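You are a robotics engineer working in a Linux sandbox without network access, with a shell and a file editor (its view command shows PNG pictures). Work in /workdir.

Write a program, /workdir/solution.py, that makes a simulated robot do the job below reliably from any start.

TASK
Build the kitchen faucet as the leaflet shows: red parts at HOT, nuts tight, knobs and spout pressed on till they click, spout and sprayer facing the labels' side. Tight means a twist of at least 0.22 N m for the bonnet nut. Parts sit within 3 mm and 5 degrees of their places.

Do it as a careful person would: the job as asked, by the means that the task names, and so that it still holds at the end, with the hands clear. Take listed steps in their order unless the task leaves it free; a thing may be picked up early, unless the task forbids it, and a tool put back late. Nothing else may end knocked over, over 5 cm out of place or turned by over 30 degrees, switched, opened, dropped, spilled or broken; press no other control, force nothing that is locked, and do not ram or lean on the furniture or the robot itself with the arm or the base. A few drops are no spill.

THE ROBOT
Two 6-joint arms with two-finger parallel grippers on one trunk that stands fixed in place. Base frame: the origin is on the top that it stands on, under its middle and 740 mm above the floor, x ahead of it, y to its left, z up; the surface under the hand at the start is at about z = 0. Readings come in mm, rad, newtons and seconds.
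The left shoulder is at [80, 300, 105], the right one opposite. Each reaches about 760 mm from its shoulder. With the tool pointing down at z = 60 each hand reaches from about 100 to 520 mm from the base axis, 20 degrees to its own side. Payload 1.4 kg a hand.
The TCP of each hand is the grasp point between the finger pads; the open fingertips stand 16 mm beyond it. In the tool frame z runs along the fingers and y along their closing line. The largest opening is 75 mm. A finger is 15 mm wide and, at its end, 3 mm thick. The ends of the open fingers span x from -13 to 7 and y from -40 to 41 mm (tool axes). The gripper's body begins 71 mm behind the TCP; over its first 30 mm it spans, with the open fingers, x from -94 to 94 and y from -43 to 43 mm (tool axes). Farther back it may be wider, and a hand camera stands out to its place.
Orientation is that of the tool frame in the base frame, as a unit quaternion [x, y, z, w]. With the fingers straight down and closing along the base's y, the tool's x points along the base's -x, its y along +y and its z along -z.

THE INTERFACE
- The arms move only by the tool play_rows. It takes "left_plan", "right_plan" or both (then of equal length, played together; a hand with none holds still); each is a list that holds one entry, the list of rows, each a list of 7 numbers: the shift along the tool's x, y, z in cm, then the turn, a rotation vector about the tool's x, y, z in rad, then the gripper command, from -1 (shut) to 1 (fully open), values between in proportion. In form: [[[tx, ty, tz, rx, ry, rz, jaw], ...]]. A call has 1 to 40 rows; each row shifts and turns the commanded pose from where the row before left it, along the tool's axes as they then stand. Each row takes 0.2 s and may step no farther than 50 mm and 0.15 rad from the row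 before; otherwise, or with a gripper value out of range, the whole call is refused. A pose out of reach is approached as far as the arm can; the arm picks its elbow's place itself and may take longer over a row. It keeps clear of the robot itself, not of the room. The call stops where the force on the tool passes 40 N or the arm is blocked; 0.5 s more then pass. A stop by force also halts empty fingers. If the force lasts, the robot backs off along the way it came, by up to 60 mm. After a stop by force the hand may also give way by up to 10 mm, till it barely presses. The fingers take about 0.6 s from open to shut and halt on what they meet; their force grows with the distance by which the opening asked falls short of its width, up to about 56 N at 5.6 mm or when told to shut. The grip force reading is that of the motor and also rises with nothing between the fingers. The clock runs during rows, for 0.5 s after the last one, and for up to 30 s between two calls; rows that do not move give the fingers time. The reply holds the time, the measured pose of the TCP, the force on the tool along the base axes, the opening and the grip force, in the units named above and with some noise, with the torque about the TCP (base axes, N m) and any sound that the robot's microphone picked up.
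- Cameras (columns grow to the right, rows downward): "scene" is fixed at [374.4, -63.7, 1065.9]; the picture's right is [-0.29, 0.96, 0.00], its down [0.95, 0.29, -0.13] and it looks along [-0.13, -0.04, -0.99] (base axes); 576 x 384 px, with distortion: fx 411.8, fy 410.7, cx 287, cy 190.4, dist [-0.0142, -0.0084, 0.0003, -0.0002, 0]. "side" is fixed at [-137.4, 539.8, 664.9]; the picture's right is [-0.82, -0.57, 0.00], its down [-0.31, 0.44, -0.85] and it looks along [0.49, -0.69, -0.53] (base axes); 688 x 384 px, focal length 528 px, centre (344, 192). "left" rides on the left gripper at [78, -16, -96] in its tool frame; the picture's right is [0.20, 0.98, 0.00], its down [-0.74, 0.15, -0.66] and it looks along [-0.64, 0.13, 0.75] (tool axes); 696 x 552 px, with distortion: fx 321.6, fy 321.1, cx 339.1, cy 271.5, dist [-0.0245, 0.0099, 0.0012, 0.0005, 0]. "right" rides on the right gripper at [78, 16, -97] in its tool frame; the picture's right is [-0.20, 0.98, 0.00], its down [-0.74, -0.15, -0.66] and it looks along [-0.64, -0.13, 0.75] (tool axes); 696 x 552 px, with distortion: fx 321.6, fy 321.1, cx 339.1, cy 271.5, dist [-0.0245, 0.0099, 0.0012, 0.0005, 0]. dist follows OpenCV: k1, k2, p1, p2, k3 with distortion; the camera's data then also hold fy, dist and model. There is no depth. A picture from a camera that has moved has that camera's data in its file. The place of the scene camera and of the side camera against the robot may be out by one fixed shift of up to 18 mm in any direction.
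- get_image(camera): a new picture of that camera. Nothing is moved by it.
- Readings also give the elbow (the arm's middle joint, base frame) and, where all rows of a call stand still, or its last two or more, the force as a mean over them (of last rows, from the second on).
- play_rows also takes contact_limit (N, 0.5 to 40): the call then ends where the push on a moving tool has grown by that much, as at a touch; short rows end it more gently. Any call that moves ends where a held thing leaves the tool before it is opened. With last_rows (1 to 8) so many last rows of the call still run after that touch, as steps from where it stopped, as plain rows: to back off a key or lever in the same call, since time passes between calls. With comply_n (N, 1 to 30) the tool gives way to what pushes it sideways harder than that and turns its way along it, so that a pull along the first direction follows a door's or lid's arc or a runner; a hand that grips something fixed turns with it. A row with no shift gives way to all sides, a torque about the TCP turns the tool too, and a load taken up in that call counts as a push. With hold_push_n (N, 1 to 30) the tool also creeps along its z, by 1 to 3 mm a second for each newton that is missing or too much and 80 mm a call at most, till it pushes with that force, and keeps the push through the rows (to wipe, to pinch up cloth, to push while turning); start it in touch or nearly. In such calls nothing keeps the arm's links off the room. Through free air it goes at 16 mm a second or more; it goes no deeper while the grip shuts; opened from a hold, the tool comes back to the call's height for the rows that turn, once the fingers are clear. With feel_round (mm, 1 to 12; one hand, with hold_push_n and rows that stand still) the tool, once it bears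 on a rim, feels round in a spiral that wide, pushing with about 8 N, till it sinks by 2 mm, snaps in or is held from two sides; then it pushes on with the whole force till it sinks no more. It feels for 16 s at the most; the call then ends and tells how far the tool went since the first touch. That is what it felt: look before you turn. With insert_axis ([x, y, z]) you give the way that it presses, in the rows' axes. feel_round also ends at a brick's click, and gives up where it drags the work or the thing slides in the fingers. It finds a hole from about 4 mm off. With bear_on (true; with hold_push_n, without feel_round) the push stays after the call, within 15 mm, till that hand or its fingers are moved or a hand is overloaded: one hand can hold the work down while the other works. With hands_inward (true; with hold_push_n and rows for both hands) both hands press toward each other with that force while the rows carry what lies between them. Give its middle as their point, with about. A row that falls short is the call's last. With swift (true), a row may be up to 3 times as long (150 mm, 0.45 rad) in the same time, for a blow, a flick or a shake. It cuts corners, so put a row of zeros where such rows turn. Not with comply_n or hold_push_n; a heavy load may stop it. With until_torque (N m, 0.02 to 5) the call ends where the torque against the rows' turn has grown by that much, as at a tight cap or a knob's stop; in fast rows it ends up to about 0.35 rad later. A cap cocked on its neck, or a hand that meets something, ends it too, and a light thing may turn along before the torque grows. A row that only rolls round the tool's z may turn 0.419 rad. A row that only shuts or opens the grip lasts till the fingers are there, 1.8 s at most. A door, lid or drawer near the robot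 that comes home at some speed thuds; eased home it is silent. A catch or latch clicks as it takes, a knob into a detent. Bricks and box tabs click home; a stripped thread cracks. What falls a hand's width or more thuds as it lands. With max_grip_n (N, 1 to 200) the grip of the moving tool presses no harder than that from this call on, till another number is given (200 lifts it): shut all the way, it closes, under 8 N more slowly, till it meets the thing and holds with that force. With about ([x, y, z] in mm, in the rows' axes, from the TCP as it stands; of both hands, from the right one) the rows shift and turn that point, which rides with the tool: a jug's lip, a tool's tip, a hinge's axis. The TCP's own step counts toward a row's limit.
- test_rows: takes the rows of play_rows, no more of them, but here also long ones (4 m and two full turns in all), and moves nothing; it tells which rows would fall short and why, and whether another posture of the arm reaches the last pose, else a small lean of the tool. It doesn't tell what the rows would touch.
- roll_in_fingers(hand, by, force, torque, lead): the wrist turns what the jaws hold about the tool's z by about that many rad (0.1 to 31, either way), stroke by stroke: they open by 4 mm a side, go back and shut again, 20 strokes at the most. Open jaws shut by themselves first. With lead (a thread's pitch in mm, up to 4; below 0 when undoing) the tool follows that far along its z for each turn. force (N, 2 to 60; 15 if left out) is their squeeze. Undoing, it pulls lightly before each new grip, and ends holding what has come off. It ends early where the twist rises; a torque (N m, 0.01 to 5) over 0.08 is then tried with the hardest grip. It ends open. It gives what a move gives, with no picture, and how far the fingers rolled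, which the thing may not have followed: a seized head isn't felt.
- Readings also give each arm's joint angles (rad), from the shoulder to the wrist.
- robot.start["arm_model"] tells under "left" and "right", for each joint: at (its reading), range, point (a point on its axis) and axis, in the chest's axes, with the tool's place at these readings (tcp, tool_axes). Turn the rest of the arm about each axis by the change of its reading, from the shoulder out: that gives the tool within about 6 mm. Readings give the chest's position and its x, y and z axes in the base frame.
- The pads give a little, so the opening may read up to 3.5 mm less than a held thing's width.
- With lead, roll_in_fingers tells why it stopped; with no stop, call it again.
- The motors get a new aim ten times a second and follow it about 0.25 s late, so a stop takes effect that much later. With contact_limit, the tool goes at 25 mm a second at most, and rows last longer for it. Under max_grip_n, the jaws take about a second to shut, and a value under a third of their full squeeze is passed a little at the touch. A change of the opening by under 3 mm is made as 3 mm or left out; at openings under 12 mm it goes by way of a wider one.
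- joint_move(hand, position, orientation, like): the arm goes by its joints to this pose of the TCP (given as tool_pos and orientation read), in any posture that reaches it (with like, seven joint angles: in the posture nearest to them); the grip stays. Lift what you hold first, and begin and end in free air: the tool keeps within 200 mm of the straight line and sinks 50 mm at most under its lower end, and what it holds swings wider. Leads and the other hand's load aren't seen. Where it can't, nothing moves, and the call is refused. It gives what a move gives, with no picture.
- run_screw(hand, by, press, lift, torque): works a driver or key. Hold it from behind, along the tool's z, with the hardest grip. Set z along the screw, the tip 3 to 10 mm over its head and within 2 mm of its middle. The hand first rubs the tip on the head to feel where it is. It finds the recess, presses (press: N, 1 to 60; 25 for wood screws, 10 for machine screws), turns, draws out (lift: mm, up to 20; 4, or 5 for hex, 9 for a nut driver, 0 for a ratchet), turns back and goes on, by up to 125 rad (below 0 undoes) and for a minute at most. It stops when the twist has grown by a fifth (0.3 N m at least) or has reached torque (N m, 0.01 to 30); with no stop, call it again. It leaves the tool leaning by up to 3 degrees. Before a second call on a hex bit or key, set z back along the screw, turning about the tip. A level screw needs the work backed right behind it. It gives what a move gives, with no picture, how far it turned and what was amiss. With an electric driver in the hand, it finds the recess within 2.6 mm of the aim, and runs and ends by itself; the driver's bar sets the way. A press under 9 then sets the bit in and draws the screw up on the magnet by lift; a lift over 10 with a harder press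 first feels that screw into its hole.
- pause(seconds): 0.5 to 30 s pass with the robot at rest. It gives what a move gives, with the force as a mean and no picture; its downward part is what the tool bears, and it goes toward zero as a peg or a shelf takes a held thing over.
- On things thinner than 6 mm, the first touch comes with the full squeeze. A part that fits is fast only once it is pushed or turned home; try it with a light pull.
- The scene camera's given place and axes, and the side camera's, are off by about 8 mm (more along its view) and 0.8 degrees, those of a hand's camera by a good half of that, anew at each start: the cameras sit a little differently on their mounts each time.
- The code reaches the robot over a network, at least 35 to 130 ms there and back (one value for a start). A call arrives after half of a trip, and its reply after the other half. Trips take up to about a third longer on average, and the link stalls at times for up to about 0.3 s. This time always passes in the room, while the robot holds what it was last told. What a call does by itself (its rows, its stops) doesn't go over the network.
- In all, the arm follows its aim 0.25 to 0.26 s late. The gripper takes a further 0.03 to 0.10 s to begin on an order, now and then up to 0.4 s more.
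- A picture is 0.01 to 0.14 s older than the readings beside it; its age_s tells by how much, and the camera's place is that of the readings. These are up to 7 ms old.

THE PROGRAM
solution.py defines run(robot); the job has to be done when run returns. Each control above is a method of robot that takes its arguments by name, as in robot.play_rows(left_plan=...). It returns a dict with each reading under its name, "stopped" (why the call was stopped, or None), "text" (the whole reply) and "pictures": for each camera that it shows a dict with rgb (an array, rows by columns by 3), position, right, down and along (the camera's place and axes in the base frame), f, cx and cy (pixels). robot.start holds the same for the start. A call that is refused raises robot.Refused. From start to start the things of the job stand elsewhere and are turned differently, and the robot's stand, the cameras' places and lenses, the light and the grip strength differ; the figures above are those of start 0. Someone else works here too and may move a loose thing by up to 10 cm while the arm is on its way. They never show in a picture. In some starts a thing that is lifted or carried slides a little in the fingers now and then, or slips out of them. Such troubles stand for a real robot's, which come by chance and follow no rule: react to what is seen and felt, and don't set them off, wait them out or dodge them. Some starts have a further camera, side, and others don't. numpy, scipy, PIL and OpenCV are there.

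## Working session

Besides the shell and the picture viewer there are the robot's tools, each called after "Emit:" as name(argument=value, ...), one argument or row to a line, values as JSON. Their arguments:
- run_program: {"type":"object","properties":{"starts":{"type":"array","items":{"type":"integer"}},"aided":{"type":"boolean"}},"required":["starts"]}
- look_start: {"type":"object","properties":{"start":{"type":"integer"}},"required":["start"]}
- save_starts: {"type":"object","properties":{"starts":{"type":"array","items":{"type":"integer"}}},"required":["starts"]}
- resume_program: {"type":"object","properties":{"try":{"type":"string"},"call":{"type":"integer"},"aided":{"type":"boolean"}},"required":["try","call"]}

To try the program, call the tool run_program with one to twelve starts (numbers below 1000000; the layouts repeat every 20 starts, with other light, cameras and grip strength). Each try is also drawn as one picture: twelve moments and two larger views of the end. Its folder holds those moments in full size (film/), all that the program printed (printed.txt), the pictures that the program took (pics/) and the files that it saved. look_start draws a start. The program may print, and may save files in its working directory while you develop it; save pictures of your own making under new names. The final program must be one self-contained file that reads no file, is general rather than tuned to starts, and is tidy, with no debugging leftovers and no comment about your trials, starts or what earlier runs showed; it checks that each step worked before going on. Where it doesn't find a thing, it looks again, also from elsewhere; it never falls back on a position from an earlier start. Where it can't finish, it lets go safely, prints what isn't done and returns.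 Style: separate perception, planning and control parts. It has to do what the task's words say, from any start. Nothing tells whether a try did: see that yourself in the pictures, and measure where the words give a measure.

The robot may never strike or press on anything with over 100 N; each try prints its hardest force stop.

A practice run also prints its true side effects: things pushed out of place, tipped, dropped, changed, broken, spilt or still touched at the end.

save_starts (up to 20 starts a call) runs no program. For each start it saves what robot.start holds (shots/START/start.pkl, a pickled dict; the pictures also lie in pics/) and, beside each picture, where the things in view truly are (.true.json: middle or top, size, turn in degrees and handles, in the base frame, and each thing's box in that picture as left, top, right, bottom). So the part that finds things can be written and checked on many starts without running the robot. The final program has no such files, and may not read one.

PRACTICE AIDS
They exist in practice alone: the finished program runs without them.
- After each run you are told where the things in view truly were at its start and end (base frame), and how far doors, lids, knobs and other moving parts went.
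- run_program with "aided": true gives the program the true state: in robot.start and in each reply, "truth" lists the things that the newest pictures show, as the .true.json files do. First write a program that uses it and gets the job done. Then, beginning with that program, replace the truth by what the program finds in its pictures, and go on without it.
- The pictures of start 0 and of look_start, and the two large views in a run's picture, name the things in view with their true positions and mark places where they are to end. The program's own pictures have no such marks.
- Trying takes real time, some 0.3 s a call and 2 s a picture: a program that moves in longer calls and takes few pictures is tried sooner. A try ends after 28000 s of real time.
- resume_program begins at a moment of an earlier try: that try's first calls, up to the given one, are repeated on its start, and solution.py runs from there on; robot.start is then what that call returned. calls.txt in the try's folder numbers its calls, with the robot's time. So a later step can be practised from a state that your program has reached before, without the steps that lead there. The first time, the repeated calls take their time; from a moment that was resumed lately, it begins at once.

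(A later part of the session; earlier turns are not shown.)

```bash
cd /workdir && cat src/45_parts.py src/50_plan.py src/60_arm.py
```

```text
# ======================================================================================
# Planning: what the leaflet asks of each part, and how it can be held
# ======================================================================================

YAWS = np.arange(0, 360, 15) * DEG
PITCHES = np.array([-15, 0, 10, 20, 30, 38, 46]) * DEG
BOTH_WAYS = np.array([0.0, np.pi])
PRESS = 32.0

Grip = namedtuple("Grip", "tool aside cost")


def lean_cost(pitch):
    """A load or a push straight down bends the wrist least when the tool leans by 10 degrees."""
    return 0.35 * ((pitch - 10 * DEG) / (25 * DEG)) ** 2


def level_grips(place, depth, yaws=YAWS, aside=0.0, cost=0.0):
    """Grips that close level, and reach by a depth past a place on a part. The open jaws come down a little aside."""
    found = []
    for pitch in PITCHES:
        rise = max(0.0, depth * (np.cos(pitch) - 1) + FINGER_TIP[0] * abs(np.sin(pitch)))
        found += [Grip(pose(place + rise * UP, aim(yaw, pitch)) @ shift(z=depth - FINGER_TIP[2]), aside, cost + lean_cost(pitch))
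                  for yaw in yaws]
    return found


def plate_grips():
    return [grip for y in np.arange(-75, 76, 25) for aside, height in ((0, 14), (-7.5, 19), (7.5, 19))
            for grip in level_grips(np.array([0, y, height]), 9, BOTH_WAYS + np.pi / 2, aside, (y / 60) ** 2 + abs(aside) / 8)]


def cartridge_grips():
    """The hand's camera tells a cartridge's yaw best when the lugs stick out to both sides."""
    return [grip for yaw in YAWS for grip in level_grips(42 * UP, 9, [yaw], cost=np.sin(yaw) ** 2)]


def leaning_grips(place, axis, depth, cost):
    """Grips across a round bar that lies in the x-z plane, with the tool leaning out of that plane."""
    found = []
    for pitch, yaw in lattice([np.arange(10, 55, 10) * DEG, [yaw for yaw in YAWS[::2] if abs(np.sin(yaw)) > 0.1]]):
        z = aim(yaw, pitch)[:, 2]
        across = np.cross(z, axis)
        for y in (unit(across), -unit(across)) if np.linalg.norm(across) > 0.4 else ():
            tool = pose(place, np.c_[np.cross(y, z), y, z]) @ shift(z=depth - FINGER_TIP[2])
            found.append(Grip(tool, 0.0, cost + lean_cost(pitch)))
    return found


def clean_grips(shape, width, grips):
    """Those of the grips that touch the shape with the pads alone, and that the open jaws can come down to."""
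    tools, fine = np.array([grip.tool for grip in grips]), True
    for hand in HANDS:
        for gap, height, least in ((2, 0, -0.3), (22, 0, 5), (22, 15, 5), (22, 30, 5)):
            centres, radii = gripper_balls(hand, width + gap)
            fine = fine & ((shape.distance(carry(shift(z=height) @ tools, centres), 40) - radii).min(1) > least)
    return [grip for grip, keep in zip(grips, fine) if keep]


def spout_grips():
    found = []
    for angle in np.arange(15, 100, 15) * DEG:
        place, axis = arc_point(angle), np.array([-np.sin(angle), 0, np.cos(angle)])
        found += level_grips(place, 14, BOTH_WAYS, cost=0.4 * angle) + leaning_grips(place, axis, 14, 0.4 * angle + 0.3)
    return clean_grips(SPOUT, 18, found)


def sprayer_grips():
    on_head = leaning_grips(carry(SPRAYER_HEAD, -15 * UP), SPRAYER_HEAD[:3, 2], 9, 1.5)
    return level_grips(95 * UP, 12, BOTH_WAYS) + clean_grips(SPRAYER, 32, on_head)


class Part(Thing):
    """A loose thing with a seat on the body, which it enters from entry mm above. Its weight is in newtons."""

    def __init__(self, name, shape, symmetry, seat, entry, width, weight, grips, stands=True):
        super().__init__(name, shape, symmetry)
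        self.seat, self.entry, self.width, self.weight, self.stands = seat, entry, width, weight, stands
        self.grips, asides, self.grip_costs = (np.array(column) for column in zip(*grips))
        self.approaches = self.grips @ np.array([shift(y=aside) for aside in asides])
        self.opening, self.parting = min(width + 22, FULL_GAP), width + 10
        self.rise = 20.0 if stands else entry + 8
        self.turns = np.array([spin(z=yaw) for yaw in (np.arange(0, 2 * np.pi - 1e-6, symmetry) if symmetry else YAWS)])


class Kit:
    """All the things of the job, with the parts in the leaflet's order."""
    NUT_TRAVEL, SNAP_TRAVEL = 5.7, 2.0

    def __init__(self):
        self.body, self.holder = Thing("body", BODY), Thing("holder", HOLDER, np.pi)
        self.plate = Part("deck plate", PLATE, np.pi, shift(z=44.7), 33.3, 53.5, 1.5, plate_grips())
        self.cartridges = [Part(f"{colour} cartridge", cartridge(colour), np.pi, shift(y=y, z=52.7), 25.3, 11.5, 0.3,
                                cartridge_grips()) for colour, y in VALVE_Y.items()]
        self.nuts = [Part("bonnet nut", NUT, 0, shift(y=y, z=76.5), 29.5, 33.6, 0.3, level_grips(7 * UP, 4))
                     for y in VALVE_Y.values()]
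        self.knobs = [Part(f"{colour} knob", knob(colour), 0, shift(y=y, z=90.0), 16.0, 45.6, 0.5, level_grips(18 * UP, 10))
                      for colour, y in VALVE_Y.items()]
        self.ring = Part("spout ring", RING, 0, shift(z=70.0), 8.0, 42.2, 0.3, level_grips(7.5 * UP, 4.5))
        self.spout = Part("spout", SPOUT, 2 * np.pi, shift(z=55.5), 22.5, 18.2, 3.0, spout_grips(), stands=False)
        self.sprayer = Part("side sprayer", SPRAYER, 2 * np.pi, shift(y=GUIDE_Y, z=29.6), 28.4, 30.0, 1.0,
                            sprayer_grips(), stands=False)
        self.keyed = [*self.cartridges, self.sprayer]
        self.parts = [self.plate, *self.cartridges, *self.nuts, *self.knobs, self.ring, self.spout, self.sprayer]


# ======================================================================================
# Planning: free space, ways through it, and the choice of a hand and a grip
# ======================================================================================

def overview(hand, swing, yaw=35 * DEG, roll=110 * DEG):
    """A posture well above everything, with the camera looking down; the angles count toward the robot's middle."""
    inward = -SIDE[hand]
    return np.array([inward * swing, -10 * DEG, 85 * DEG, 85 * DEG, np.pi / 2 - inward * yaw, inward * roll])


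def parked(hand):
    return overview(hand, -105 * DEG)


def survey_postures(hand, number):
    """Where a hand looks from in a survey; every other survey looks from elsewhere. It ends parked."""
    outward, inward = ((30,), (40, 5, -30, -65)) if hand == "left" else ((-30, 10, 50), (30, -5, -40, -75))
    yaw, roll, offset = ((35, 110, 0), (45, 75, -17))[number % 2]
    return [overview(hand, (swing + offset) * DEG, sign * yaw * DEG, sign * roll * DEG)
            for sign, swings in ((-1, outward), (1, inward)) for swing in swings] + [parked(hand)]


def raised(hand, joints, heights):
    """Postures with the tool straight above where it is, leaning outward no more than the arm demands."""
    tool, axis = tool_pose(hand, joints), np.array([np.sin(joints[0]), -np.cos(joints[0]), 0])
    leans = [turn(axis * lean) @ tool[:3, :3] for lean in np.arange(0, 80, 3) * DEG]
    options = joints_for(hand, np.array([[pose(tool[:3, 3] + height * UP, lean) for lean in leans] for height in heights]))
    return [row[fine.argmax()] for row, fine in zip(options, joint_room(options) > 0.05) if fine.any()]


def hubs(joints):
    """Postures high over the table, at the swing and roll of the given one."""
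    return [np.r_[joints[0], np.array(middle) * DEG, joints[5]] for middle in ((8, 85, 60, 90), (-10, 85, 80, 90))]


class Space:
    """What stands in the way of one arm, as things are now and with the other arm parked."""
    FAR = 40.0

    def __init__(self, world, hand, without=()):
        self.world, self.hand = world, hand
        self.obstacles = [(KEEP_OUT, np.eye(4))] + [(thing.shape, inverse(world.frame(thing))) for thing in world.things
                                                    if thing.parent not in HANDS and thing not in without]
        self.other_arm = cKDTree(link_balls(OTHER[hand], parked(OTHER[hand]))[0])

    def rooms(self, joints, gap, load=None):
        """For each of many postures the room to each known obstacle, and to the clutter as it may be and likely is."""
        tools = self.world.tool(Posture(self.hand, joints))
        centres, radii = arm_balls(self.hand, joints, tools, gap)
        if load:
            centres = np.concatenate([centres, carry(tools @ self.world.seat(load), load.points)], 1)
            radii = np.r_[radii, np.full(len(load.points), 2.0)]
        distances = [shape.distance(carry(inward, centres), self.FAR + radii.max()) for shape, inward in self.obstacles]
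        distances += [centres[..., 2], self.other_arm.query(centres, distance_upper_bound=150)[0] - 50]
        shoulder, elbow = np.moveaxis(links(self.hand, joints)[0][:, :2, None], 1, 0)
        share = np.clip(np.sum((centres - shoulder) * (elbow - shoulder), -1, keepdims=True) / UPPER_ARM ** 2, 0, 1)
        distances.append(np.linalg.norm(centres - shoulder - share * (elbow - shoulder), axis=-1) - 50)
        distances[-1][:, :len(LINK_PLACES)] = np.inf
        rooms = np.minimum((np.array(distances + self.world.clutter.distances(centres)) - radii).min(2), self.FAR)
        return rooms[:-2], rooms[-2], rooms[-1]

    def crowding(self, joints, gap, scale, load=None):
        """For each of many postures how near it comes to things, fading over a scale in mm; and its least room."""
        known, possible, likely = self.rooms(joints, gap, load)
        rooms = np.vstack([known, np.maximum(possible, -scale) + 2 * scale, np.maximum(likely, -2 * scale)])
        return np.sum(np.exp(-rooms / scale), 0), known.min(0), likely

    def stroke_costs(self, tools, rise, gap, push=0.0):
        """The cost of moving straight up and down over each of many poses of the tool; infinite where it can't be."""
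        flat = np.round(tools.reshape(-1, 16) + 1e-7, 3)
        _, first, back = np.unique(flat, axis=0, return_index=True, return_inverse=True)
        stack = np.array([shift(z=height) @ tools.reshape(-1, 4, 4)[first] for height in np.linspace(0, rise, 3)])
        joints = self.world.readings_for(self.hand, stack)
        pressing = joints[0] + give(self.hand, joints[0], -push * UP, np.zeros(3))
        reserve = np.minimum(joint_room(joints).min(0), joint_room(pressing) + 0.02)
        costs, fine = np.full(len(first), np.inf), reserve > -0.005
        if fine.any():
            crowding, room, _ = (part.reshape(3, -1) for part in self.crowding(joints[:, fine].reshape(-1, 6), gap, 6.0))
            risky = (reserve[fine] < 0.03) | (room.min(0) < 1.5)
            costs[fine] = np.where(room.min(0) > -2, crowding.max(0) + np.exp(-reserve[fine] / 0.07) + 6 * risky, np.inf)
        return costs[back.ravel()].reshape(tools.shape[:-2])

    def leg(self, start, end, gap):
        """The cost and the least room of going from one posture to another by the joints."""
        ends = carry(tool_pose(self.hand, np.linspace(start, end, 5)), np.array([[0, 0, 15], [90, 0, -100], [-90, 0, -90]]))
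        length = np.linalg.norm(np.diff(ends, axis=0), axis=2).sum(0).max()
        crowding, room, likely = self.crowding(np.linspace(start, end, int(length / 20) + 3), gap, 9.0,
                                               self.world.held_by(self.hand))
        return 40 + length * (1 + 25 * crowding.mean()), min(room.min(), likely.min() + 10)

    def route(self, goal, gap):
        """A way to a posture, as pairs of a posture and the least room on the way to it."""
        start, heights = self.world.joints(self.hand), (30, 65, 110, 170, 240)
        nodes = [start, goal] + [node for end in (start, goal) for node in raised(self.hand, end, heights) + hubs(end)]
        places = tool_pose(self.hand, np.array(nodes))[:, :3, 3]
        costs, rooms = 40 + 2 * np.linalg.norm(places[:, None] - places, axis=2), {}
        while True:
            before, way = dijkstra(costs, indices=0, return_predecessors=True)[1], [1]
            while way[0]:
                way.insert(0, before[way[0]])
            legs = list(zip(way, way[1:]))
            if all(leg in rooms for leg in legs):
                return [(nodes[b], rooms[a, b]) for a, b in legs]
            for a, b in legs:
                if (a, b) not in rooms:
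                    costs[a, b], rooms[a, b] = self.leg(nodes[a], nodes[b], gap)


Choice = namedtuple("Choice", "cost hand grip goal", defaults=(np.inf, None, None, None))


def cheapest(choices):
    return min(choices, key=lambda choice: choice.cost, default=Choice())


class Planner:
    """Chooses hands, grips and places. A choice names a grip of the part by its number."""

    def __init__(self, world):
        self.world, self.shunned = world, []

    def taking_costs(self, hand, part, frames, rise, push=0.0):
        """The cost of each grip on a part at one or many poses. Grips like one that failed cost more."""
        tools = frames[..., None, :, :] @ part.approaches
        costs = part.grip_costs + Space(self.world, hand, [part]).stroke_costs(tools, rise, part.opening, push)
        for tool in [tool for which, thing, tool in self.shunned if (which, thing) == (hand, part)]:
            costs += np.exp(-np.sum(((tools - tool) * [1, 1, 1, 0.02]) ** 2, (-2, -1)) / 0.3)
        return costs + 0.1 * np.linalg.norm((tools - self.world.frame(hand))[..., :3, :3], axis=(-2, -1)) ** 0.5

    def placing_costs(self, hand, part, grips, goals):
        """The cost of bringing a part to each of the goals, for each of the tool's poses on it."""
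        return Space(self.world, hand, [part]).stroke_costs(goals[None] @ grips[:, None], part.entry + 8, part.parting)

    def carrying(self, part, frame, goals, extra=0.0):
        """The best way to take a part from a pose to one of the goals, each of which may have an extra cost."""
        choices = []
        for hand in HANDS:
            costs = self.taking_costs(hand, part, frame, part.rise)
            fine = np.flatnonzero(np.isfinite(costs))
            if len(fine):
                totals = costs[fine, None] + self.placing_costs(hand, part, part.grips[fine], goals) + extra
                grip, goal = np.unravel_index(totals.argmin(), totals.shape)
                choices.append(Choice(totals[grip, goal], hand, fine[grip], goal))
        return cheapest(choices)

    def pressing(self, part):
        """The best way to hold a seated part for pressing it home: upright and near its axis."""
        levers, choices = np.linalg.norm(part.grips[:, :2, 3], axis=1), []
        for hand in HANDS:
            costs = self.taking_costs(hand, part, self.world.frame(part), 12.0, PRESS) + part.grip_costs + (levers / 12) ** 2
            choices.append(Choice(costs.min(), hand, costs.argmin()))
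        return cheapest(choices)

    def turning(self, part, frame, angle):
        """The best way to turn a seated part by as much of an angle as one stroke can; the goal is that much."""
        angles, choices = np.linspace(0, angle, int(np.ceil(abs(angle) / YAWS[1] - 0.01)) + 1), []
        for hand in HANDS:
            costs = self.taking_costs(hand, part, frame @ np.array([spin(z=yaw) for yaw in angles]), 8.0)
            totals = np.maximum.accumulate(costs, 0)[1:] + 0.8 * angle / angles[1:, None]
            step, grip = np.unravel_index(totals.argmin(), totals.shape)
            choices.append(Choice(totals[step, grip], hand, grip, angles[step + 1]))
        return cheapest(choices)

    def table_spots(self, part, count, near):
        """Free poses on the table, by preference near a place."""
        yaws = np.arange(0, part.symmetry, 45 * DEG) if part.symmetry else [0.0]
        frames = np.array([shift(x, y) @ spin(z=yaw) for x, y, yaw in lattice([range(120, 460, 20), range(-300, 301, 20), yaws])])
        points = carry(frames, part.points[:30])
        rooms = [shape.distance(carry(inward, points), 70) for shape, inward in Space(self.world, HANDS[0], [part]).obstacles]
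        rooms = np.min(rooms + self.world.clutter.distances(points), (0, 2))
        merits = np.where(rooms > 15, rooms - 0.15 * np.linalg.norm(frames[:, :2, 3] - near, axis=1), -np.inf)
        places = np.c_[frames[:, :2, 3], [heading(frame) for frame in frames], np.arange(len(frames))]
        return frames[spread_out(places, merits, [45, 45, 0.5, np.inf], count).reshape(-1, 4)[:, 3].astype(int)]


# ======================================================================================
# Control: one arm
# ======================================================================================

class Mishap(Exception):
    """A step did not go as it should."""


def between(start, end, stride):
    """Poses on the straight way to the end, a row apart."""
    change = difference(end, start)
    count = int(np.ceil(max(np.linalg.norm(change[:3]) / stride, np.linalg.norm(change[3:]) / 0.14, 1e-6)))
    return [nudged(start, change * (k + 1) / count) for k in range(count)]


class Arm:
    """Turns true poses into rows, allowing for the joints' softness and friction, and keeps the world up to date."""
    WIGGLE = np.outer([16, -13, 10, -7, 4, -2, 0], [1, 1, -1, 1, 1, 1]) * 1e-3
    DRAG = np.array([3, 6, 8, 7, 4, 3]) * 1e-3
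    TOUCH = 7.0

    def __init__(self, robot, world, hand):
        self.robot, self.world, self.hand = robot, world, hand
        self.command, self.opening, self.reply = self.reading(), FULL_GAP, robot.start
        self.trim, self.borne, self.snapped = np.zeros(6), 0.0, False

    def reading(self):
        return tool_pose(self.hand, self.world.joints(self.hand))

    def pose(self):
        return self.world.frame(self.hand)

    def gap(self):
        return self.world.gaps[self.hand]

    def biased(self, joints, push=0.0):
        """The angles to ask for, so that the joints rest at these, bearing the load and pushing it down."""
        load = self.world.held_by(self.hand)
        seat, middle = (self.world.seat(load), load.shape.middle) if load else (np.eye(4), np.zeros(3))
        return (joints + self.trim + give(self.hand, joints, self.borne * UP, carry(seat, middle))
                + give(self.hand, joints, -push * UP, seat[:3, 3]))

    def miss(self, target):
        return self.readings_for(target) - self.world.joints(self.hand)

    def readings_for(self, targets):
        joints = self.world.readings_for(self.hand, targets)
        if not np.isfinite(joints).all():
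            raise Mishap("a pose is out of reach")
        return joints

    def play(self, poses, **options):
        """Sends commanded poses as rows. Tells whether they ran to the end, and not into a limit that was asked for."""
        jaw = float(np.clip(2 * self.opening / FULL_GAP - 1, -1, 1))
        poses = [step for a, b in zip([self.command, *poses], poses) for step in between(a, b, 48.0)]
        for first in range(0, len(poses), 40):
            way = [self.command] + poses[first:first + 40]
            steps = [inverse(a) @ b for a, b in zip(way, way[1:])]
            rows = [[*map(float, step[:3, 3] / 10), *map(float, turn_vector(step[:3, :3])), jaw] for step in steps]
            try:
                self.reply = self.robot.play_rows(**{self.hand + "_plan": [rows]}, **options)
            except self.robot.Refused as refusal:
                raise Mishap(f"a move was refused: {refusal}") from refusal
            self.world.read(self.reply)
            self.command, text = way[-1], self.reply["text"]
            self.snapped |= "snap" in text
            if "on the row's line" in text:
                passed = [p for a, b in zip(way, way[1:]) for p in between(a, b, 0.25)]
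                self.command = min(passed, key=lambda p: np.linalg.norm((p - self.reading())[:3, 3]))
            elif self.reply["stopped"]:
                self.command = self.reading()
            if self.reply["stopped"]:
                if "asked" not in text:
                    raise Mishap(self.reply["stopped"])
                return False
        return True

    def follow(self, postures, strides=None):
        """Goes through postures by the joints, starting and ending each leg gently."""
        self.trim = np.zeros(6)
        aims, poses = [joints_for(self.hand, self.command)] + [self.biased(joints) for joints in postures], []
        for start, end, stride in zip(aims, aims[1:], strides or [45.0] * len(postures)):
            fine = tool_pose(self.hand, np.linspace(start, end, 21))
            steps = np.array([difference(b, a) for a, b in zip(fine, fine[1:])])
            rows = 20 * np.max([np.linalg.norm(steps[:, :3], axis=1), 320 * np.linalg.norm(steps[:, 3:], axis=1)]) / stride
            paces = np.cumsum([0.5] + [1.0] * max(0, int(np.ceil(rows - 0.75))) + [0.25])
            poses += list(tool_pose(self.hand, start + np.outer(paces / paces[-1], end - start)))
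        self.play(poses)

    def trace(self, targets, push=0.0, **options):
        """Goes through true poses, a row each, leading the joints against their friction."""
        joints = self.readings_for(np.array(targets))
        moves = joints - np.vstack([self.world.joints(self.hand), joints[:-1]])
        leads = self.DRAG * np.clip(moves * min(len(joints), 5) / 0.02, -1, 1)
        return self.play(list(tool_pose(self.hand, self.biased(joints, push) + leads)), **options)

    def line(self, target, stride=15.0, push=0.0, **options):
        return self.trace(between(self.pose(), target, stride), push, **options)

    def feel_to(self, target, slack=1.5):
        """Goes straight toward a true pose until something is in the way; gives the distance that is left."""
        left, arrived = np.inf, False
        while True:
            if arrived:
                farther = tool_pose(self.hand, joints_for(self.hand, self.command) + self.miss(target))
                self.play(between(self.command, farther, 8.0), contact_limit=self.TOUCH)
            else:
                arrived = self.line(target, 8.0, contact_limit=self.TOUCH)
            before, left = left, np.linalg.norm((self.pose() - target)[:3, 3])
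            if left < slack or before - left < 1:
                return left

    def settle(self, target, tolerance=1.0):
        """Comes to rest at a true pose in free air. A fading wiggle frees the joints from their friction."""
        for _ in range(3):
            if np.linalg.norm(difference(self.pose(), target) * [1, 1, 0.4, 50, 50, 50]) < tolerance:
                break
            self.play(list(tool_pose(self.hand, self.biased(self.readings_for(target)) + self.WIGGLE)))
            self.trim = np.clip(self.trim + 0.4 * self.miss(target), -0.005, 0.005)

    def bear_down(self, push):
        """Stays where it is and pushes straight down; with no push, it takes the strain off the joints."""
        self.trim = np.zeros(6)
        self.play(between(self.command, tool_pose(self.hand, self.biased(self.world.joints(self.hand), push)), 8.0))

    def set_opening(self, opening, force=200.0):
        self.opening = opening
        self.play([self.command], max_grip_n=force)

    def picture(self):
        return self.robot.get_image(camera=self.hand)["pictures"][self.hand]

    def look(self):
        return self.world.view(self.hand, self.picture())
```

```bash
cd /workdir && cat src/70_job.py
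```

```text
# ======================================================================================
# Control: looking, taking and setting down
# ======================================================================================

class Handler:
    """Moves parts with whichever arm suits, one arm at a time."""
    HOLD_DOUBT = np.array([1.5, 0.6, 1.5, 1.2 * DEG, 2 * DEG, 1.5 * DEG])

    def __init__(self, robot, kit):
        self.world, self.kit = World(robot.start), kit
        self.arms = {hand: Arm(robot, self.world, hand) for hand in HANDS}
        self.finder, self.planner = Finder(self.world, kit), Planner(self.world)
        self.surveys, self.stale = 0, True

    def travel(self, arm, goal, opening=None):
        opening = arm.opening if opening is None else opening
        postures, rooms = zip(*Space(self.world, arm.hand).route(goal, max(arm.gap(), opening)))
        if min(rooms) < -8:
            raise Mishap("there is no free way")
        arm.opening = opening
        arm.follow(postures, [np.clip(15 + room, 15, 45) for room in rooms])

    def park(self, hand):
        if np.abs(self.world.joints(hand) - parked(hand)).max() > 0.1:
            self.travel(self.arms[hand], parked(hand), None if self.world.held_by(hand) else FULL_GAP)

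    def use(self, hand):
        self.park(OTHER[hand])
        return self.arms[hand]

    def survey(self):
        """Looks over the whole table with both hands' cameras."""
        views, first = [], self.surveys == 0
        for hand in sorted(HANDS, key=lambda hand: np.abs(self.world.joints(hand) - parked(hand)).max() < 0.1):
            arm, postures, pictures = self.arms[hand], survey_postures(hand, self.surveys), []
            if first:
                arm.follow(raised(hand, self.world.joints(hand), (80, 160, 230)))
            else:
                self.travel(arm, postures[0], FULL_GAP)
            for posture in postures:
                arm.follow([posture])
                pictures.append(arm.picture())
            if first:
                self.world.measure_mount(hand, pictures)
            views += [self.world.view(hand, picture) for picture in pictures]
        self.finder.take_stock(views)
        self.surveys, self.stale = self.surveys + 1, False

    def watch(self, arm, focus=None):
        """Takes a picture and measures what is held, what is near the hand, and the thing of interest."""
        world, view, held = self.world, arm.look(), self.world.held_by(arm.hand)
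        if held:
            self.refit(view, held)
        for thing in sorted(world.things, key=lambda thing: (thing is not self.kit.body, thing.parent is None)):
            near = thing.shape.distance(carry(inverse(world.frame(thing)), arm.pose()[None, :3, 3]), 200)[0] < 170
            if near and thing not in (held, focus) and world.sight(view, thing) > 0.2:
                loose = thing.parent is None and thing is not self.kit.body
                if loose:
                    world.belief.loosen(thing, doubt(1, 0, 0, 1))
                fit = world.measure(view, thing)
                self.stale |= loose and fit.share > 0.6 and fit.support < 0.35
        if focus:
            self.refit(view, focus)

    def refit(self, view, thing):
        """Measures a thing that has to be in a view, allowing for its having moved."""
        if thing.parent in HANDS:
            spreads = self.HOLD_DOUBT / 2, self.HOLD_DOUBT * [4, 1, 4, 1, 4, 2], self.HOLD_DOUBT * [7, 1, 7, 2, 8, 3]
        elif thing.parent:
            spreads = doubt(0.3, 0.5, 0.3, 2), doubt(2, 4, 2, 10)
        else:
            spreads = doubt(2, 0, 0, 2), doubt(12, 0.5, 0.5, 15)
        if not self.world.follow(view, thing, spreads):
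            self.stale = True
            raise Mishap(f"the {thing.name} is not where it was")
        if thing in self.kit.keyed and thing.parent is not self.kit.body and self.world.better_yaw(view, thing):
            self.world.follow(view, thing, [spreads[0] + doubt(0, 0, 0, 3)])

    def over(self, arm, part, tool):
        """Postures that lead straight up from a pose of the tool until the fingers are clear of a part."""
        top = carry(self.world.frame(part), part.points)[:, 2].max()
        height = max(top + 18 - carry(tool, FINGER_TIP)[2], 30)
        return raised(arm.hand, arm.readings_for(tool), np.linspace(0, height, int(height / 30) + 2)[1:])

    def reach(self, part, plan, place=None):
        """Brings the open jaws round a part as a plan chooses; the plan is made anew after each look from above."""
        def target():
            return (place() if place else self.world.frame(part)) @ part.approaches[choice.grip]

        def turn_from(tool):
            return np.linalg.norm(difference(target(), tool)[3:])

        choice = plan()
        for number in range(4):
            if not np.isfinite(choice.cost):
                break
            arm = self.use(choice.hand)
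            self.travel(arm, self.over(arm, part, target())[-1], part.opening)
            self.watch(arm, part)
            before, choice = target(), plan()
            if not np.isfinite(choice.cost) or choice.hand != arm.hand or (number < 2 and turn_from(before) > 35 * DEG):
                continue
            way = self.over(arm, part, target())
            self.travel(arm, way[-1])
            for joints in way[-2::-1]:
                arm.line(self.world.tool(Posture(arm.hand, joints)))
            hover, before = self.world.tool(Posture(arm.hand, way[0])) @ inverse(target()), target()
            arm.settle(hover @ target(), 1.5)
            self.watch(arm, part)
            if turn_from(before) > 15 * DEG:
                choice = plan()
                continue
            arm.settle(hover @ target(), 1.2)
            self.planner.shunned.append((arm.hand, part, target()))
            if arm.feel_to(target()) > 4:
                raise Mishap(f"the fingers met something at the {part.name}")
            return arm, choice
        raise Mishap(f"no hand gets at the {part.name}")

    def close_on(self, arm, part, force=200.0):
        arm.set_opening(0, force)
        if abs(arm.gap() - part.width) > 4:
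            raise Mishap(f"the jaws missed the {part.name}")

    def take(self, part, plan):
        """Grips a part; from then on it rides with the hand."""
        arm, choice = self.reach(part, plan)
        self.close_on(arm, part)
        self.planner.shunned.pop()
        hold = inverse(arm.pose()) @ self.world.frame(part)
        self.world.put(part, shift(y=-(hold @ part.grips[choice.grip])[1, 3]) @ hold, self.HOLD_DOUBT, arm.hand)
        return arm, choice

    def pick_up(self, part, plan):
        """Takes a part and lifts it clear of where it stood."""
        rise = part.entry + 8 if part.parent else part.rise
        arm, _ = self.take(part, plan)
        arm.borne, tip = part.weight, carry(inverse(self.world.seat(part)), FINGER_TIP)
        arm.line(shift(z=rise) @ arm.pose(), 6.0)
        self.watch(arm)
        if part.stands and np.linalg.norm(carry(self.world.seat(part), tip) - FINGER_TIP) > 6:
            raise Mishap(f"the {part.name} slid in the fingers")
        return arm

    def set_down(self, arm, part, parent, goals, extra=0.0):
        """Lowers the held part into the handiest of some poses on a parent; gives that pose."""
        world = self.world
        holds = inverse(world.seat(part))[None]
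        costs = self.planner.placing_costs(arm.hand, part, holds, world.frame(parent) @ goals)[0] + extra
        if not np.isfinite(costs.min()):
            raise Mishap(f"the {part.name} can't be set down as it is held")
        goal = goals[costs.argmin()]

        def tool(height, error=np.eye(4)):
            return shift(z=height) @ world.frame(parent) @ goal @ error @ inverse(world.seat(part))

        def height():
            return (inverse(world.frame(parent) @ goal) @ world.frame(part))[2, 3]

        self.travel(arm, raised(arm.hand, arm.readings_for(tool(part.entry + 8)), (0, 16))[-1])
        self.watch(arm)
        if parent is None:
            arm.line(tool(8))
            if arm.feel_to(tool(-2), 3.5) < 6:
                return goal
        for _ in range(2 if parent else 0):
            arm.line(tool(part.entry + 6))
            for tolerance in (1.2, 0.7):
                arm.settle(tool(part.entry + 6), tolerance)
                self.watch(arm)
            arm.settle(tool(part.entry + 6), 0.7)
            for size in (0, 1, 2, 3):
                if size:
                    errors = stirring(part, size, inside=height() < part.entry - 8)
                    arm.trace([tool(height(), error) for error in errors], 5.0)
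                arm.feel_to(tool(-2), 3.5)
                if height() < 2:
                    return goal
        arm.line(tool(part.entry + 8))
        raise Mishap(f"the {part.name} does not go into its place")

    def let_go(self, arm, part, frame, parent=None):
        """Leaves the held part where it should now be on a parent, and looks at it as the fingers draw clear."""
        arm.borne = 0.0
        arm.bear_down(0.0)
        self.world.put(part, frame, doubt(1, 1.5, 1, 3) if parent else doubt(2, 0.3, 0.3, 3), parent)
        arm.set_opening(part.parting)
        way = self.over(arm, part, arm.pose())
        for number, joints in enumerate(way):
            arm.line(self.world.tool(Posture(arm.hand, joints)), 10.0)
            if number == 0:
                self.watch(arm, part)

    def put_away(self, arm, part):
        """Gives the held part a safe place: on a free spot of the table, or in the holder if it can't stand."""
        world, holder = self.world, self.kit.holder
        if part.stands:
            goals = (self.planner.table_spots(part, 12, world.frame(part)[:2, 3])[:, None] @ part.turns).reshape(-1, 4, 4)
            goal = self.set_down(arm, part, None, goals, np.linalg.norm((goals - world.frame(part))[:, :3], axis=(1, 2)) / 200)
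        else:
            goals = np.array([inverse(world.frame(holder)) @ hole @ spin(z=yaw) for hole in self.finder.holes() for yaw in YAWS])
            goal = world.frame(holder) @ self.set_down(arm, part, holder, goals)
        self.let_go(arm, part, goal)

    def back_off(self, arm):
        """After a mishap: opens an empty hand a little, and lifts it straight out of wherever it is."""
        arm.borne = 0.0
        arm.bear_down(0.0)
        if arm.opening == 0:
            arm.set_opening(min(arm.gap() + 12, FULL_GAP))
        for joints in raised(arm.hand, self.world.joints(arm.hand), (20, 45)) if arm.pose()[2, 3] < 280 else ():
            arm.line(self.world.tool(Posture(arm.hand, joints)), 10.0)


def stirring(part, size, inside):
    """Errors of pose that lead a part round circles and rock it about its axis. Inside its seat it mostly rocks."""
    angles, reach = np.linspace(0, 2 * np.pi, 13 + 8 * size), np.linalg.norm(part.points[:, :2], axis=1).max()
    radii = np.clip(np.sin(angles / 2) * 1.5, 0, 1) * (size if inside else 2 + 2 * size)
    rock = (2.5 if inside else 1.0) * size / reach
    return [shift(radius * np.cos(2 * angle), radius * np.sin(2 * angle)) @ spin(z=rock * np.sin(angle))
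            for angle, radius in zip(angles, radii)]


def swung(axis, tool, angle, pace):
    """Poses that turn a tool about the z of a frame, by at most pace rad each."""
    angles = np.linspace(0, angle, int(np.ceil(abs(angle) / pace)) + 1)[1:]
    return [axis @ spin(z=yaw) @ inverse(axis) @ tool for yaw in angles]


# ======================================================================================
# The job
# ======================================================================================

class Builder(Handler):
    """Goes through the leaflet's steps, checking each, and trying it again where it failed."""
    SNUG, TIGHT, TRIES = 0.15, 0.35, 6

    def __init__(self, robot):
        super().__init__(robot, Kit())
        self.seated, self.depths = set(), {}

    def offset(self, part):
        """How far a part is off its seat: across and up in mm, leaning and turned in rad."""
        error = inverse(self.world.frame(self.kit.body) @ part.seat) @ self.world.frame(part)
        yaw = wrap(heading(error), part.symmetry) if part.symmetry else 0.0
        return np.linalg.norm(error[:2, 3]), error[2, 3] + self.depths.get(part, 0.0), tilt(error), yaw

    def home(self, part):
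        """The pose on the body that a part has if it sits right, turned as it is now."""
        yaw = heading(inverse(self.world.frame(self.kit.body)) @ self.world.frame(part))
        return part.seat @ shift(z=-self.depths.get(part, 0.0)) @ spin(z=yaw)

    def leave(self, arm, part):
        """Lets go of a part on its seat and checks that it sits right; from then on it serves as a landmark."""
        self.let_go(arm, part, self.home(part), self.kit.body)
        across, up, lean, _ = self.offset(part)
        if across > 2.5 or abs(up) > 2.5 or lean > 5 * DEG:
            raise Mishap(f"the {part.name} does not sit right")
        self.world.put(part, self.home(part), doubt(0.4, 1, 0.5, 1.5), self.kit.body)
        self.seated.add(part)

    def seat(self, part):
        """Brings a part onto its seat; by way of the table if no hand can do that at once."""
        world, planner, body = self.world, self.planner, self.kit.body
        if part in self.depths:
            return
        goals, extra = part.seat @ part.turns, 0.0
        if not part.stands:
            goals, extra = part.seat @ np.array([spin(z=yaw) for yaw in YAWS]), (YAWS > 0) + 0.3 * np.abs(wrap(YAWS))

        def direct():
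            return planner.carrying(part, world.frame(part), world.frame(body) @ goals, extra)

        if part.stands and direct().cost > 5:
            spots = planner.table_spots(part, 8, (240, 0))
            onward = np.repeat([planner.carrying(part, spot, world.frame(body) @ goals).cost for spot in spots], len(part.turns))
            spots = (spots[:, None] @ part.turns).reshape(-1, 4, 4)

            def relay():
                return planner.carrying(part, world.frame(part), spots, onward)

            if len(spots) and relay().cost + 1 < direct().cost:
                arm = self.pick_up(part, relay)
                self.let_go(arm, part, self.set_down(arm, part, None, spots, onward))
        arm = self.pick_up(part, direct)
        arm.snapped = False
        self.set_down(arm, part, body, goals, extra)
        if arm.snapped:
            self.depths[part] = self.kit.SNAP_TRAVEL
        self.leave(arm, part)

    def face(self, part):
        """Swivels a seated part until it faces the labels' side."""
        for _ in range(6):
            if abs(self.offset(part)[3]) < 2.5 * DEG:
                return
            arm, choice = self.take(part, lambda: self.planner.turning(part, self.world.frame(part), -self.offset(part)[3]))
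            arm.trace(swung(self.world.frame(part), arm.pose(), choice.goal, 0.08))
            self.leave(arm, part)
        raise Mishap(f"the {part.name} does not face the labels' side")

    def tighten(self, nut):
        """Screws a nut down, stroke by stroke: quickly in a light grip until it is snug, then slowly in a hard one."""
        def axis():
            return self.world.frame(self.kit.body) @ nut.seat @ shift(z=1.5 - self.kit.NUT_TRAVEL)

        def go_back():
            arm.bear_down(0.0)
            arm.set_opening(nut.opening)
            turned = wrap(heading(inverse(axis()) @ arm.pose() @ inverse(start) @ axis()) - choice.goal / 2) + choice.goal / 2
            arm.trace(swung(axis(), start, turned, 0.13)[-2::-1] + [start])
            return abs(turned)

        self.world.belief.loosen(nut, doubt(0, 2, 0, 0))
        arm, choice = self.reach(nut, lambda: self.planner.turning(nut, axis(), -210 * DEG), axis)
        self.planner.shunned.pop()
        start, total, tight = axis() @ nut.grips[choice.grip], 0.0, False
        while total < 12 * np.pi and not tight:
            self.close_on(arm, nut, 25.0)
            snug = not arm.trace(swung(axis(), start, choice.goal, 0.11), 1.5, until_torque=self.SNUG)
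            total += max(go_back(), 0.5)
            if snug:
                self.close_on(arm, nut)
                tight = not arm.trace(swung(axis(), start, max(choice.goal, -0.9), 0.025), 1.5, until_torque=self.TIGHT)
                total += go_back()
        self.depths[nut] = self.kit.NUT_TRAVEL
        self.leave(arm, nut)
        if not tight:
            raise Mishap("a bonnet nut does not get tight")

    def press(self, part):
        """Presses a seated part down, harder and harder, until it clicks."""
        if part in self.depths:
            return
        arm, _ = self.take(part, lambda: self.planner.pressing(part))
        arm.snapped = False
        for push in np.linspace(0, PRESS, 6)[1:]:
            arm.bear_down(push)
            if arm.snapped:
                self.depths[part] = self.kit.SNAP_TRAVEL
                break
        self.leave(arm, part)
        if part not in self.depths:
            raise Mishap(f"the {part.name} does not click")

    def steps(self):
        kit = self.kit
        return ([(self.seat, part) for part in (kit.plate, *kit.cartridges)]
                + [(step, nut) for nut in kit.nuts for step in (self.seat, self.tighten)]
                + [(step, part) for part in kit.knobs for step in (self.seat, self.press)]
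                + [(self.seat, kit.ring), (self.seat, kit.spout), (self.face, kit.spout), (self.press, kit.spout),
                   (self.face, kit.spout), (self.seat, kit.sprayer), (self.face, kit.sprayer)])

    def recover(self):
        """Frees the hands after a mishap, without dropping what they hold."""
        for arm in self.arms.values():
            part = self.world.held_by(arm.hand)
            if part and part in self.seated:
                self.let_go(arm, part, self.home(part), self.kit.body)
            elif part and abs(arm.gap() - part.width) < 6:
                self.put_away(arm, part)
            else:
                if part:
                    self.world.forget(part)
                self.stale |= arm.pose()[2, 3] < 280
                self.back_off(arm)

    def attempt(self, step, part):
        """Does one step; after a mishap it frees the hands, looks round anew if need be, and tries again."""
        for number in range(self.TRIES):
            try:
                if number:
                    self.recover()
                if self.stale or part not in self.world.things:
                    self.survey()
                for thing in (self.kit.body, part):
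                    if thing not in self.world.things:
                        self.stale = True
                        raise Mishap(f"the {thing.name} is not to be seen")
                step(part)
                return True
            except Mishap as mishap:
                print(f"{step.__name__} {part.name}: {mishap}")
        return False

    def clear_away(self):
        """Frees the hands and parks them."""
        for _ in range(self.TRIES):
            try:
                if any(self.world.held_by(hand) for hand in HANDS):
                    self.recover()
                for hand in HANDS:
                    self.park(hand)
                return
            except Mishap as mishap:
                print(f"parking: {mishap}")

    def build(self):
        steps = self.steps()
        while steps and self.attempt(*steps[0]):
            steps.pop(0)
        self.clear_away()
        print("Not done: " + ", ".join(f"{step.__name__} {part.name}" for step, part in steps) if steps else "The faucet is built.")


def run(robot):
    Builder(robot).build()
```

```bash
cd /workdir && cat dev/dbg.py dev/sv.py dev/hx.py lg crop build.py solution.py
```

```text
"""dev instrumentation of lib"""
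from hx import *
import traceback
LOG=open('log.txt','w');CUR={}
def log(*a): print(f"[{CUR['R'].n} {CUR['R'].last['clock']:.0f}s]",*a,file=LOG,flush=True)
def f1(v): return '['+' '.join('%.1f'%x for x in v)+']'
def pitch_of(T): return round(np.arccos(-T[2,2])/DEG)
class Rec2(Rec):
    def __getattr__(s,name):
        if name.startswith('__') or name=='r': raise AttributeError(name)
        def f(**k):
            r=getattr(s.r,name)(**k);s.n+=1
            if r.get('truth'): s.truth=r['truth']
            if name!='get_image':
                s.last=r;e=extra(r)
                if e: log('  >>',' | '.join(e)[:260])
            return r
        return f
def wrap_(cls,name,after=None,before=None):
    o=getattr(cls,name)
    def f(s,*a,**k):
        b=before(s,*a,**k) if before else None
        r=o(s,*a,**k)
        if after: after(s,r,b,*a,**k)
        return r
    setattr(cls,name,f)
FITS=[]
def m_before(W,v,t,*a,**k): return inverse(W.frame(v.posture.hand))@W.frame(t)
def m_after(W,r,b,v,t,*a,**k):
    F=inverse(W.frame(v.posture.hand))@W.frame(t);d=difference(F,b);FITS.append((t,f'{t.name} {r.support:.2f}/{r.share:.1f} {np.linalg.norm(d[:3]):.1f}mm {np.linalg.norm(d[3:])/DEG:.1f}d'))
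wrap_(World,'measure',m_after,m_before)
_watch=Handler.watch
def watch(s,arm,focus=None):
    FITS.clear();look=arm.look;got=[]
    arm.look=lambda:(got.append(look()),got[0])[1]
    try: return _watch(s,arm,focus)
    finally:
        del arm.look
        log('   see',arm.hand[0],'; '.join(x for _,x in FITS))
        if got: overlay(s.world,got[0],[t for t in dict.fromkeys(t for t,_ in FITS) if t in s.world.things],'o%04d.jpg'%CUR['R'].n)
Handler.watch=watch
def stock(s,r,b,views):
    log('stock',' | '.join(f'{t.name} {f1(s.world.frame(t)[:2,3])} {heading(s.world.frame(t))/DEG:.0f}' for t in s.world.things if t.parent is None))
    miss=[t.name for t in [s.kit.body,s.kit.holder]+s.kit.parts if t not in s.world.things]
    if miss: log('MISSING',miss)
wrap_(Finder,'take_stock',stock)
MER=[]
wrap_(Finder,'find',lambda s,r,b,t,*a:log('  find',t.name,round(r,2)) if r<.5 else None)
def reached(s,r,b,part,plan,place=None):
    arm,c=r;T=(place() if place else s.world.frame(part))@part.approaches[c.grip];log(' reached',part.name,arm.hand,'cost %.1f'%c.cost,'pitch',pitch_of(T),'head %.0f'%(wrap(heading(T)+np.pi)/DEG),'goal',c.goal,'miss',f1(difference(arm.pose(),T)[:3]))
wrap_(Handler,'reach',reached)
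wrap_(Handler,'close_on',lambda s,r,b,arm,part,*a:log('  gap',arm.gap(),arm.reply[arm.hand+'_finger_force']))
def felt(a,r,b,T,*x,**k):
    d=difference(a.pose(),T);log('  felt',f1(d[:3]),f1(d[3:]/DEG),'F',a.reply[a.hand+'_force'])
wrap_(Arm,'feel_to',felt)
def settled(a,r,b,T,*x):
    if CUR['R'].n>b: d=difference(a.pose(),T);log('  settled x%d'%(CUR['R'].n-b),f1(d[:3]),f1(d[3:]/DEG))
wrap_(Arm,'settle',settled,lambda *a:CUR['R'].n)
wrap_(Arm,'bear_down',lambda a,r,b,p:log('  bear %.0f'%p,'moved',f1(difference(a.pose(),b)[:3]),f1(difference(a.pose(),b)[3:]/DEG),'F',a.reply[a.hand+'_force'],'T',a.reply[a.hand+'_wrist_torque']),lambda a,p:a.pose())
_lg=Handler.let_go
def let_go(s,arm,part,*a):
    _lg(s,arm,part,*a)
    if part.parent: log(' left',part.name,f1(np.array(s.offset(part))/[1,1,DEG,DEG]))
Handler.let_go=let_go
def _print(*a): log('!!',*a);SAID.append(' '.join(map(str,a))[:110])
SAID=[];lib.print=_print
wrap_(Space,'route',lambda s,r,b,*a:log('  route',s.hand[0],[round(float(x[1])) for x in r],'%.1fs'%(time.process_time()-b)),lambda *a:time.process_time())
def truth_of(name):
    return [t for t in (CUR['R'].truth or []) if t['name']==name]
def yawed(W,r,b,v,t):
    m=np.array(W.last_merits);tr=truth_of(t.name)
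    log('   yaw',t.name,'was %.0f now %.0f'%(b/DEG,heading(W.frame(t))/DEG),'true',[round(x['yaw']+90) for x in tr],' '.join('%.0f'%x for x in (m-np.median(m))[::1 if len(m)<40 else 2]))
wrap_(World,'better_yaw',yawed,lambda W,v,t:heading(W.frame(t)))
def traced(a,r,b,T,push=0,**k):
    if 'until_torque' in k: log('  stroke',len(T),'rows ->',r,'turned %.1f'%(difference(a.pose(),b)[5]/DEG),'F',a.reply[a.hand+'_force'],'T',a.reply[a.hand+'_wrist_torque'],'gap',a.gap())
wrap_(Arm,'trace',traced,lambda a,*x,**k:a.pose())
LAG=open('lag.pkl','wb')
def played(a,r,b,poses,**k):
    h=a.hand;pickle.dump(dict(n=CUR['R'].n,hand=h,q0=b[0],c0=b[1],q=a.world.joints(h).copy(),c=joints_for(h,a.command),way=joints_for(h,np.array(poses)),trim=a.trim.copy(),borne=a.borne,k=k,ok=r,F=a.reply[h+'_force'],T=a.reply[h+'_wrist_torque'],by=sys._getframe(2).f_code.co_name,held=getattr(a.world.held_by(h),'name',None)),LAG);LAG.flush()
import sys
wrap_(Arm,'play',played,lambda a,*x,**k:(a.world.joints(a.hand).copy(),joints_for(a.hand,a.command)))
def checkpoint(B,i):
    R=CUR['R']
    for a in B.arms.values(): a.robot=None
    pickle.dump((R.n,i,B),open(f'ck{i:02d}.pkl','wb'))
    for a in B.arms.values(): a.robot=R
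def drive(robot,ck=None,stop=99):
    i0=0
    if ck:
        n,i0,B=pickle.load(open(ck,'rb'));R=CUR['R']=Rec2(robot,n)
        for a in B.arms.values(): a.robot=R
    else: R=CUR['R']=Rec2(robot);B=Builder(R)
    try:
        ok=True
        for i,(step,part) in list(enumerate(B.steps()))[i0:stop]:
            checkpoint(B,i);log('STEP',i,step.__name__,part.name);ok=B.attempt(step,part)
            if not ok: break
        B.clear_away();print('DONE' if ok else f'FAILED at {i}','surveys',B.surveys,'|',' | '.join(SAID)[:700])
    except Exception as e:
        log(traceback.format_exc()[-1500:]);print('CRASH',repr(e),' | '.join(SAID)[:500])
    return B
from hx import *
import json
RUNS={k:f'/workdir/runs/023_start{k}' for k in range(10)};RUNS.update({k:f'/workdir/runs/024_start{k}' for k in range(30,40)})
def load_survey(k):
    st,D=pickle.load(open(RUNS[k]+'/survey.pkl','rb'));truth={}
    for r in [st]+[r for _,r in D]:
        for t in r.get('truth',[]): truth[(t['name'],*np.round(np.array(t['centre'][:2])/1))]=t
    return st,[(h,r) for h,r in D if h in HANDS],list(truth.values())
BODYXY={0:(375,-195),1:(375,-195),2:(375,-95),3:(325,-45),4:(375,-45),5:(375,-95),6:(375,-95),7:(375,-295),8:(375,5),9:(375,-95),10:(325,-145),11:(375,-45),12:(375,5),13:(325,-145),14:(375,-95),15:(325,-95),16:(375,-45),17:(375,-95),18:(375,-45),19:(375,-195)}
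def true_things(k,truth):
    sh={'deck plate':(PLATE,-90),'red knob':(knob('red'),0),'blue knob':(knob('blue'),0),'bonnet nut':(NUT,0),'spout ring':(RING,0),'red cartridge':(cartridge('red'),90),'blue cartridge':(cartridge('blue'),90),'parts holder':(HOLDER,0)}
    out=[('body',BODY,Z(*BODYXY[k%20],0))]
    for t in truth:
        n=t['name']
        if n in sh: out.append((n,sh[n][0],Z(*t['centre'][:2],t['yaw']+sh[n][1])))
        if n=='side sprayer': out.append((n,SPRAYER,Z(*t['centre'][:2],t['yaw']+90,t['foot_top_z'][0])@shift(x=5.5)))
        if n=='spout': out.append((n,SPOUT,Z(*t['centre'][:2],t['yaw']+90,7)@shift(x=59)))
    return out
"""dev harness: call counter, checkpoints, overlays"""
import pickle,os,time,glob
from lib import *
import lib
np.set_printoptions(precision=2,suppress=True,linewidth=200)
def P(p,yaw=0,pitch=0): return pose(p,aim(yaw*DEG,pitch*DEG))
def Z(x,y,yaw,z=0): return pose((x,y,z),turn((0,0,yaw*DEG)))
def extra(r): return [l for l in r['text'].split('\n') if l.strip() and not l.startswith(('clock','left_','right_','chest','stops so far')) and 'joints allow' not in l]
class Rec:
    def __init__(s,robot,n=0): s.r=robot;s.start=robot.start;s.n=n;s.Refused=robot.Refused;s.last=robot.start;s.truth=robot.start.get('truth');s.log=[]
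    def __getattr__(s,name):
        if name.startswith('__') or name=='r': raise AttributeError(name)
        def f(**k):
            r=getattr(s.r,name)(**k);s.n+=1
            if r.get('truth'): s.truth=r['truth']
            if name!='get_image':
                s.last=r;e=extra(r)
                if e: print(f'  [{s.n}] >>',' | '.join(e)[:420])
            s.log.append((s.n,name,k,r));return r
        return f
def overlay(W,v,things,path,zoom=None):
    im=cv2.convertScaleAbs(v.rgb[...,::-1],alpha=1.3);s=2;im=cv2.resize(im,None,fx=s,fy=s,interpolation=cv2.INTER_CUBIC)
    for t in things:
        o=W.outline(v,t,W.belief.mean)
        if o:
            for u in o.place(W.belief.mean)[0]: cv2.circle(im,tuple(np.round((u+.5)*s-.5).astype(int)),1,(0,255,0),-1)
    cv2.imwrite(path,im[::-1,::-1],[cv2.IMWRITE_JPEG_QUALITY,88])
def save(name,R,*objs):
    arms=[a for o in objs if isinstance(o,dict) for a in o.values() if isinstance(a,Arm)]
    for a in arms: a.robot=None
    pickle.dump((R.n,os.getcwd(),objs),open(f'/workdir/tmp/ck_{name}.pkl','wb'));print('checkpoint',name,'call',R.n,os.getcwd())
    for a in arms: a.robot=R
def load(name,robot):
    n,_,objs=pickle.load(open(f'/workdir/tmp/ck_{name}.pkl','rb'));R=Rec(robot,n)
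    for o in objs:
        if isinstance(o,dict):
            for a in o.values():
                if isinstance(a,Arm): a.robot=R
    return (R,*objs)
#!/usr/bin/env python3
import sys,re,glob
d=glob.glob('/workdir/runs/'+sys.argv[1])[0];a,b=int(sys.argv[2]),int(sys.argv[3]);fl=' '.join(sys.argv[4:])
for l in open(d+'/log.txt'):
    m=re.match(r'\[(\d+) (\d+)s\]\s*(.*)',l)
    if not m or not a<=int(m[1])<=b: continue
    t=m[3]
    if 'e' in fl and not re.match(r'!!|STEP|MISS|find|>>.*(limit|left the|heard|short|block)',t): continue
    if re.match('route|settled|bear 0|yaw|stock',t) and not any(k in fl and t.startswith(w) for k,w in dict(r='route',t='settled',b='bear',y='yaw',k='stock').items()): continue
    if t.startswith('see'):
        if 's' not in fl: continue
        t=re.sub(r'(\w+ )?(\w{3})\w* ([\d.]+)/[\d.]+ ([\d.]+)mm ([\d.]+)d',lambda m:f'{m[2]} {m[3][1:]} {m[4]}/{m[5]}',t)
    t=t.replace('the force on the tool changed by as much as was asked; the commanded pose now lies on the row\'s line, as far along as the tool got','touch').replace('; the commanded pose is now the measured one','').replace('stopped in ','').replace(' hand)',')')
    print(m[1],t[:(400 if 'w' in fl else 170)])
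#!/usr/bin/env python3
# crop cols scale x0 y0 x1 y1 RUN n n n  -> tmp/a.png from overlay jpgs
import sys,cv2,numpy as np,glob
cols,sc=int(sys.argv[1]),float(sys.argv[2]);b=[int(a) for a in sys.argv[3:7]];ims=[];run=None
import os
if os.path.exists('/workdir/tmp/a.png'): os.remove('/workdir/tmp/a.png')
for a in sys.argv[7:]:
    if '_' in a: run=a;continue
    f=min(glob.glob(f'/workdir/runs/{run}/o*.jpg'),key=lambda f:abs(int(f[-8:-4])-int(a)-.1));a=f[-8:-4]
    i=cv2.imread(f)[b[1]:b[3],b[0]:b[2]]
    i=cv2.resize(i,None,fx=sc,fy=sc,interpolation=cv2.INTER_AREA if sc<1 else cv2.INTER_CUBIC);cv2.putText(i,run[:3]+run[9:]+':'+a,(4,14),0,0.5,(0,255,255),1);ims.append(i)
while len(ims)%cols: ims.append(np.zeros_like(ims[0]))
cv2.imwrite('/workdir/tmp/a.png',np.vstack([np.hstack(ims[k:k+cols]) for k in range(0,len(ims),cols)]))
import glob,sys
src=''.join(open(f).read() for f in sorted(glob.glob('/workdir/src/*.py'))).rstrip()+'\n'
open('/workdir/dev/lib.py','w').write(src)
if len(sys.argv)>1 and sys.argv[1]=='final': open('/workdir/solution.py','w').write(src)
import sys; sys.path.insert(0,'/workdir/dev')
from dbg import *
def run(robot):
    drive(robot)
```

```bash
cd /workdir && ls tmp/*.py && ls runs/023_start0 runs/028_start1 | head -60 && ls runs/028_start1/pics | head -30; df -h . | tail -1; free -m
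```

```text
tmp/b.py
tmp/c1.py
tmp/colstat.py
tmp/colstat2.py
tmp/cov.py
tmp/cov2.py
tmp/cov3.py
tmp/d1.py
tmp/d10.py
tmp/d11.py
tmp/d12.py
tmp/d13.py
tmp/d2.py
tmp/d3.py
tmp/d4.py
tmp/d5.py
tmp/d6.py
tmp/d7.py
tmp/d8.py
tmp/d9.py
tmp/fit.py
tmp/grip.py
tmp/grip2.py
tmp/k.py
tmp/lag.py
tmp/m.py
tmp/p.py
tmp/p2.py
tmp/p3.py
tmp/p5.py
tmp/p6.py
tmp/p7.py
tmp/p8.py
tmp/r.py
tmp/robotshape.py
tmp/t1.py
tmp/z.py
runs/023_start0:
calls.txt
film
film.png
pics
printed.txt
solution.py
survey.pkl

runs/028_start1:
calls.txt
ck00.pkl
ck01.pkl
ck02.pkl
film
film.png
lag.pkl
log.txt
o0034.jpg
o0037.jpg
o0042.jpg
o0046.jpg
o0053.jpg
o0056.jpg
o0062.jpg
o0070.jpg
o0072.jpg
o0077.jpg
o0081.jpg
o0102.jpg
o0106.jpg
o0121.jpg
o0154.jpg
o0156.jpg
o0162.jpg
o0171.jpg
o0173.jpg
o0178.jpg
o0182.jpg
o0202.jpg
o0206.jpg
o0225.jpg
o0232.jpg
o0235.jpg
o0241.jpg
o0250.jpg
o0252.jpg
o0257.jpg
o0261.jpg
o0280.jpg
o0284.jpg
o0302.jpg
o0309.jpg
o0312.jpg
o0318.jpg
o0328.jpg
o0330.jpg
o0335.jpg
o0339.jpg
o0359.jpg
000_left.json
000_left.png
000_right.json
000_right.png
000_scene.json
000_scene.png
000_side.json
000_side.png
004_left.json
004_left.png
007_left.json
007_left.png
009_left.json
009_left.png
011_left.json
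011_left.png
014_left.json
014_left.png
016_left.json
016_left.png
020_right.json
020_right.png
023_right.json
023_right.png
025_right.json
025_right.png
029_right.json
029_right.png
031_right.json
031_right.png
/dev/vda        252G  4.7G   77G   6% /
               total        used        free      shared  buff/cache   available
Mem:            3984         354        3614          13         246        3630
Swap:              0           0           0
```

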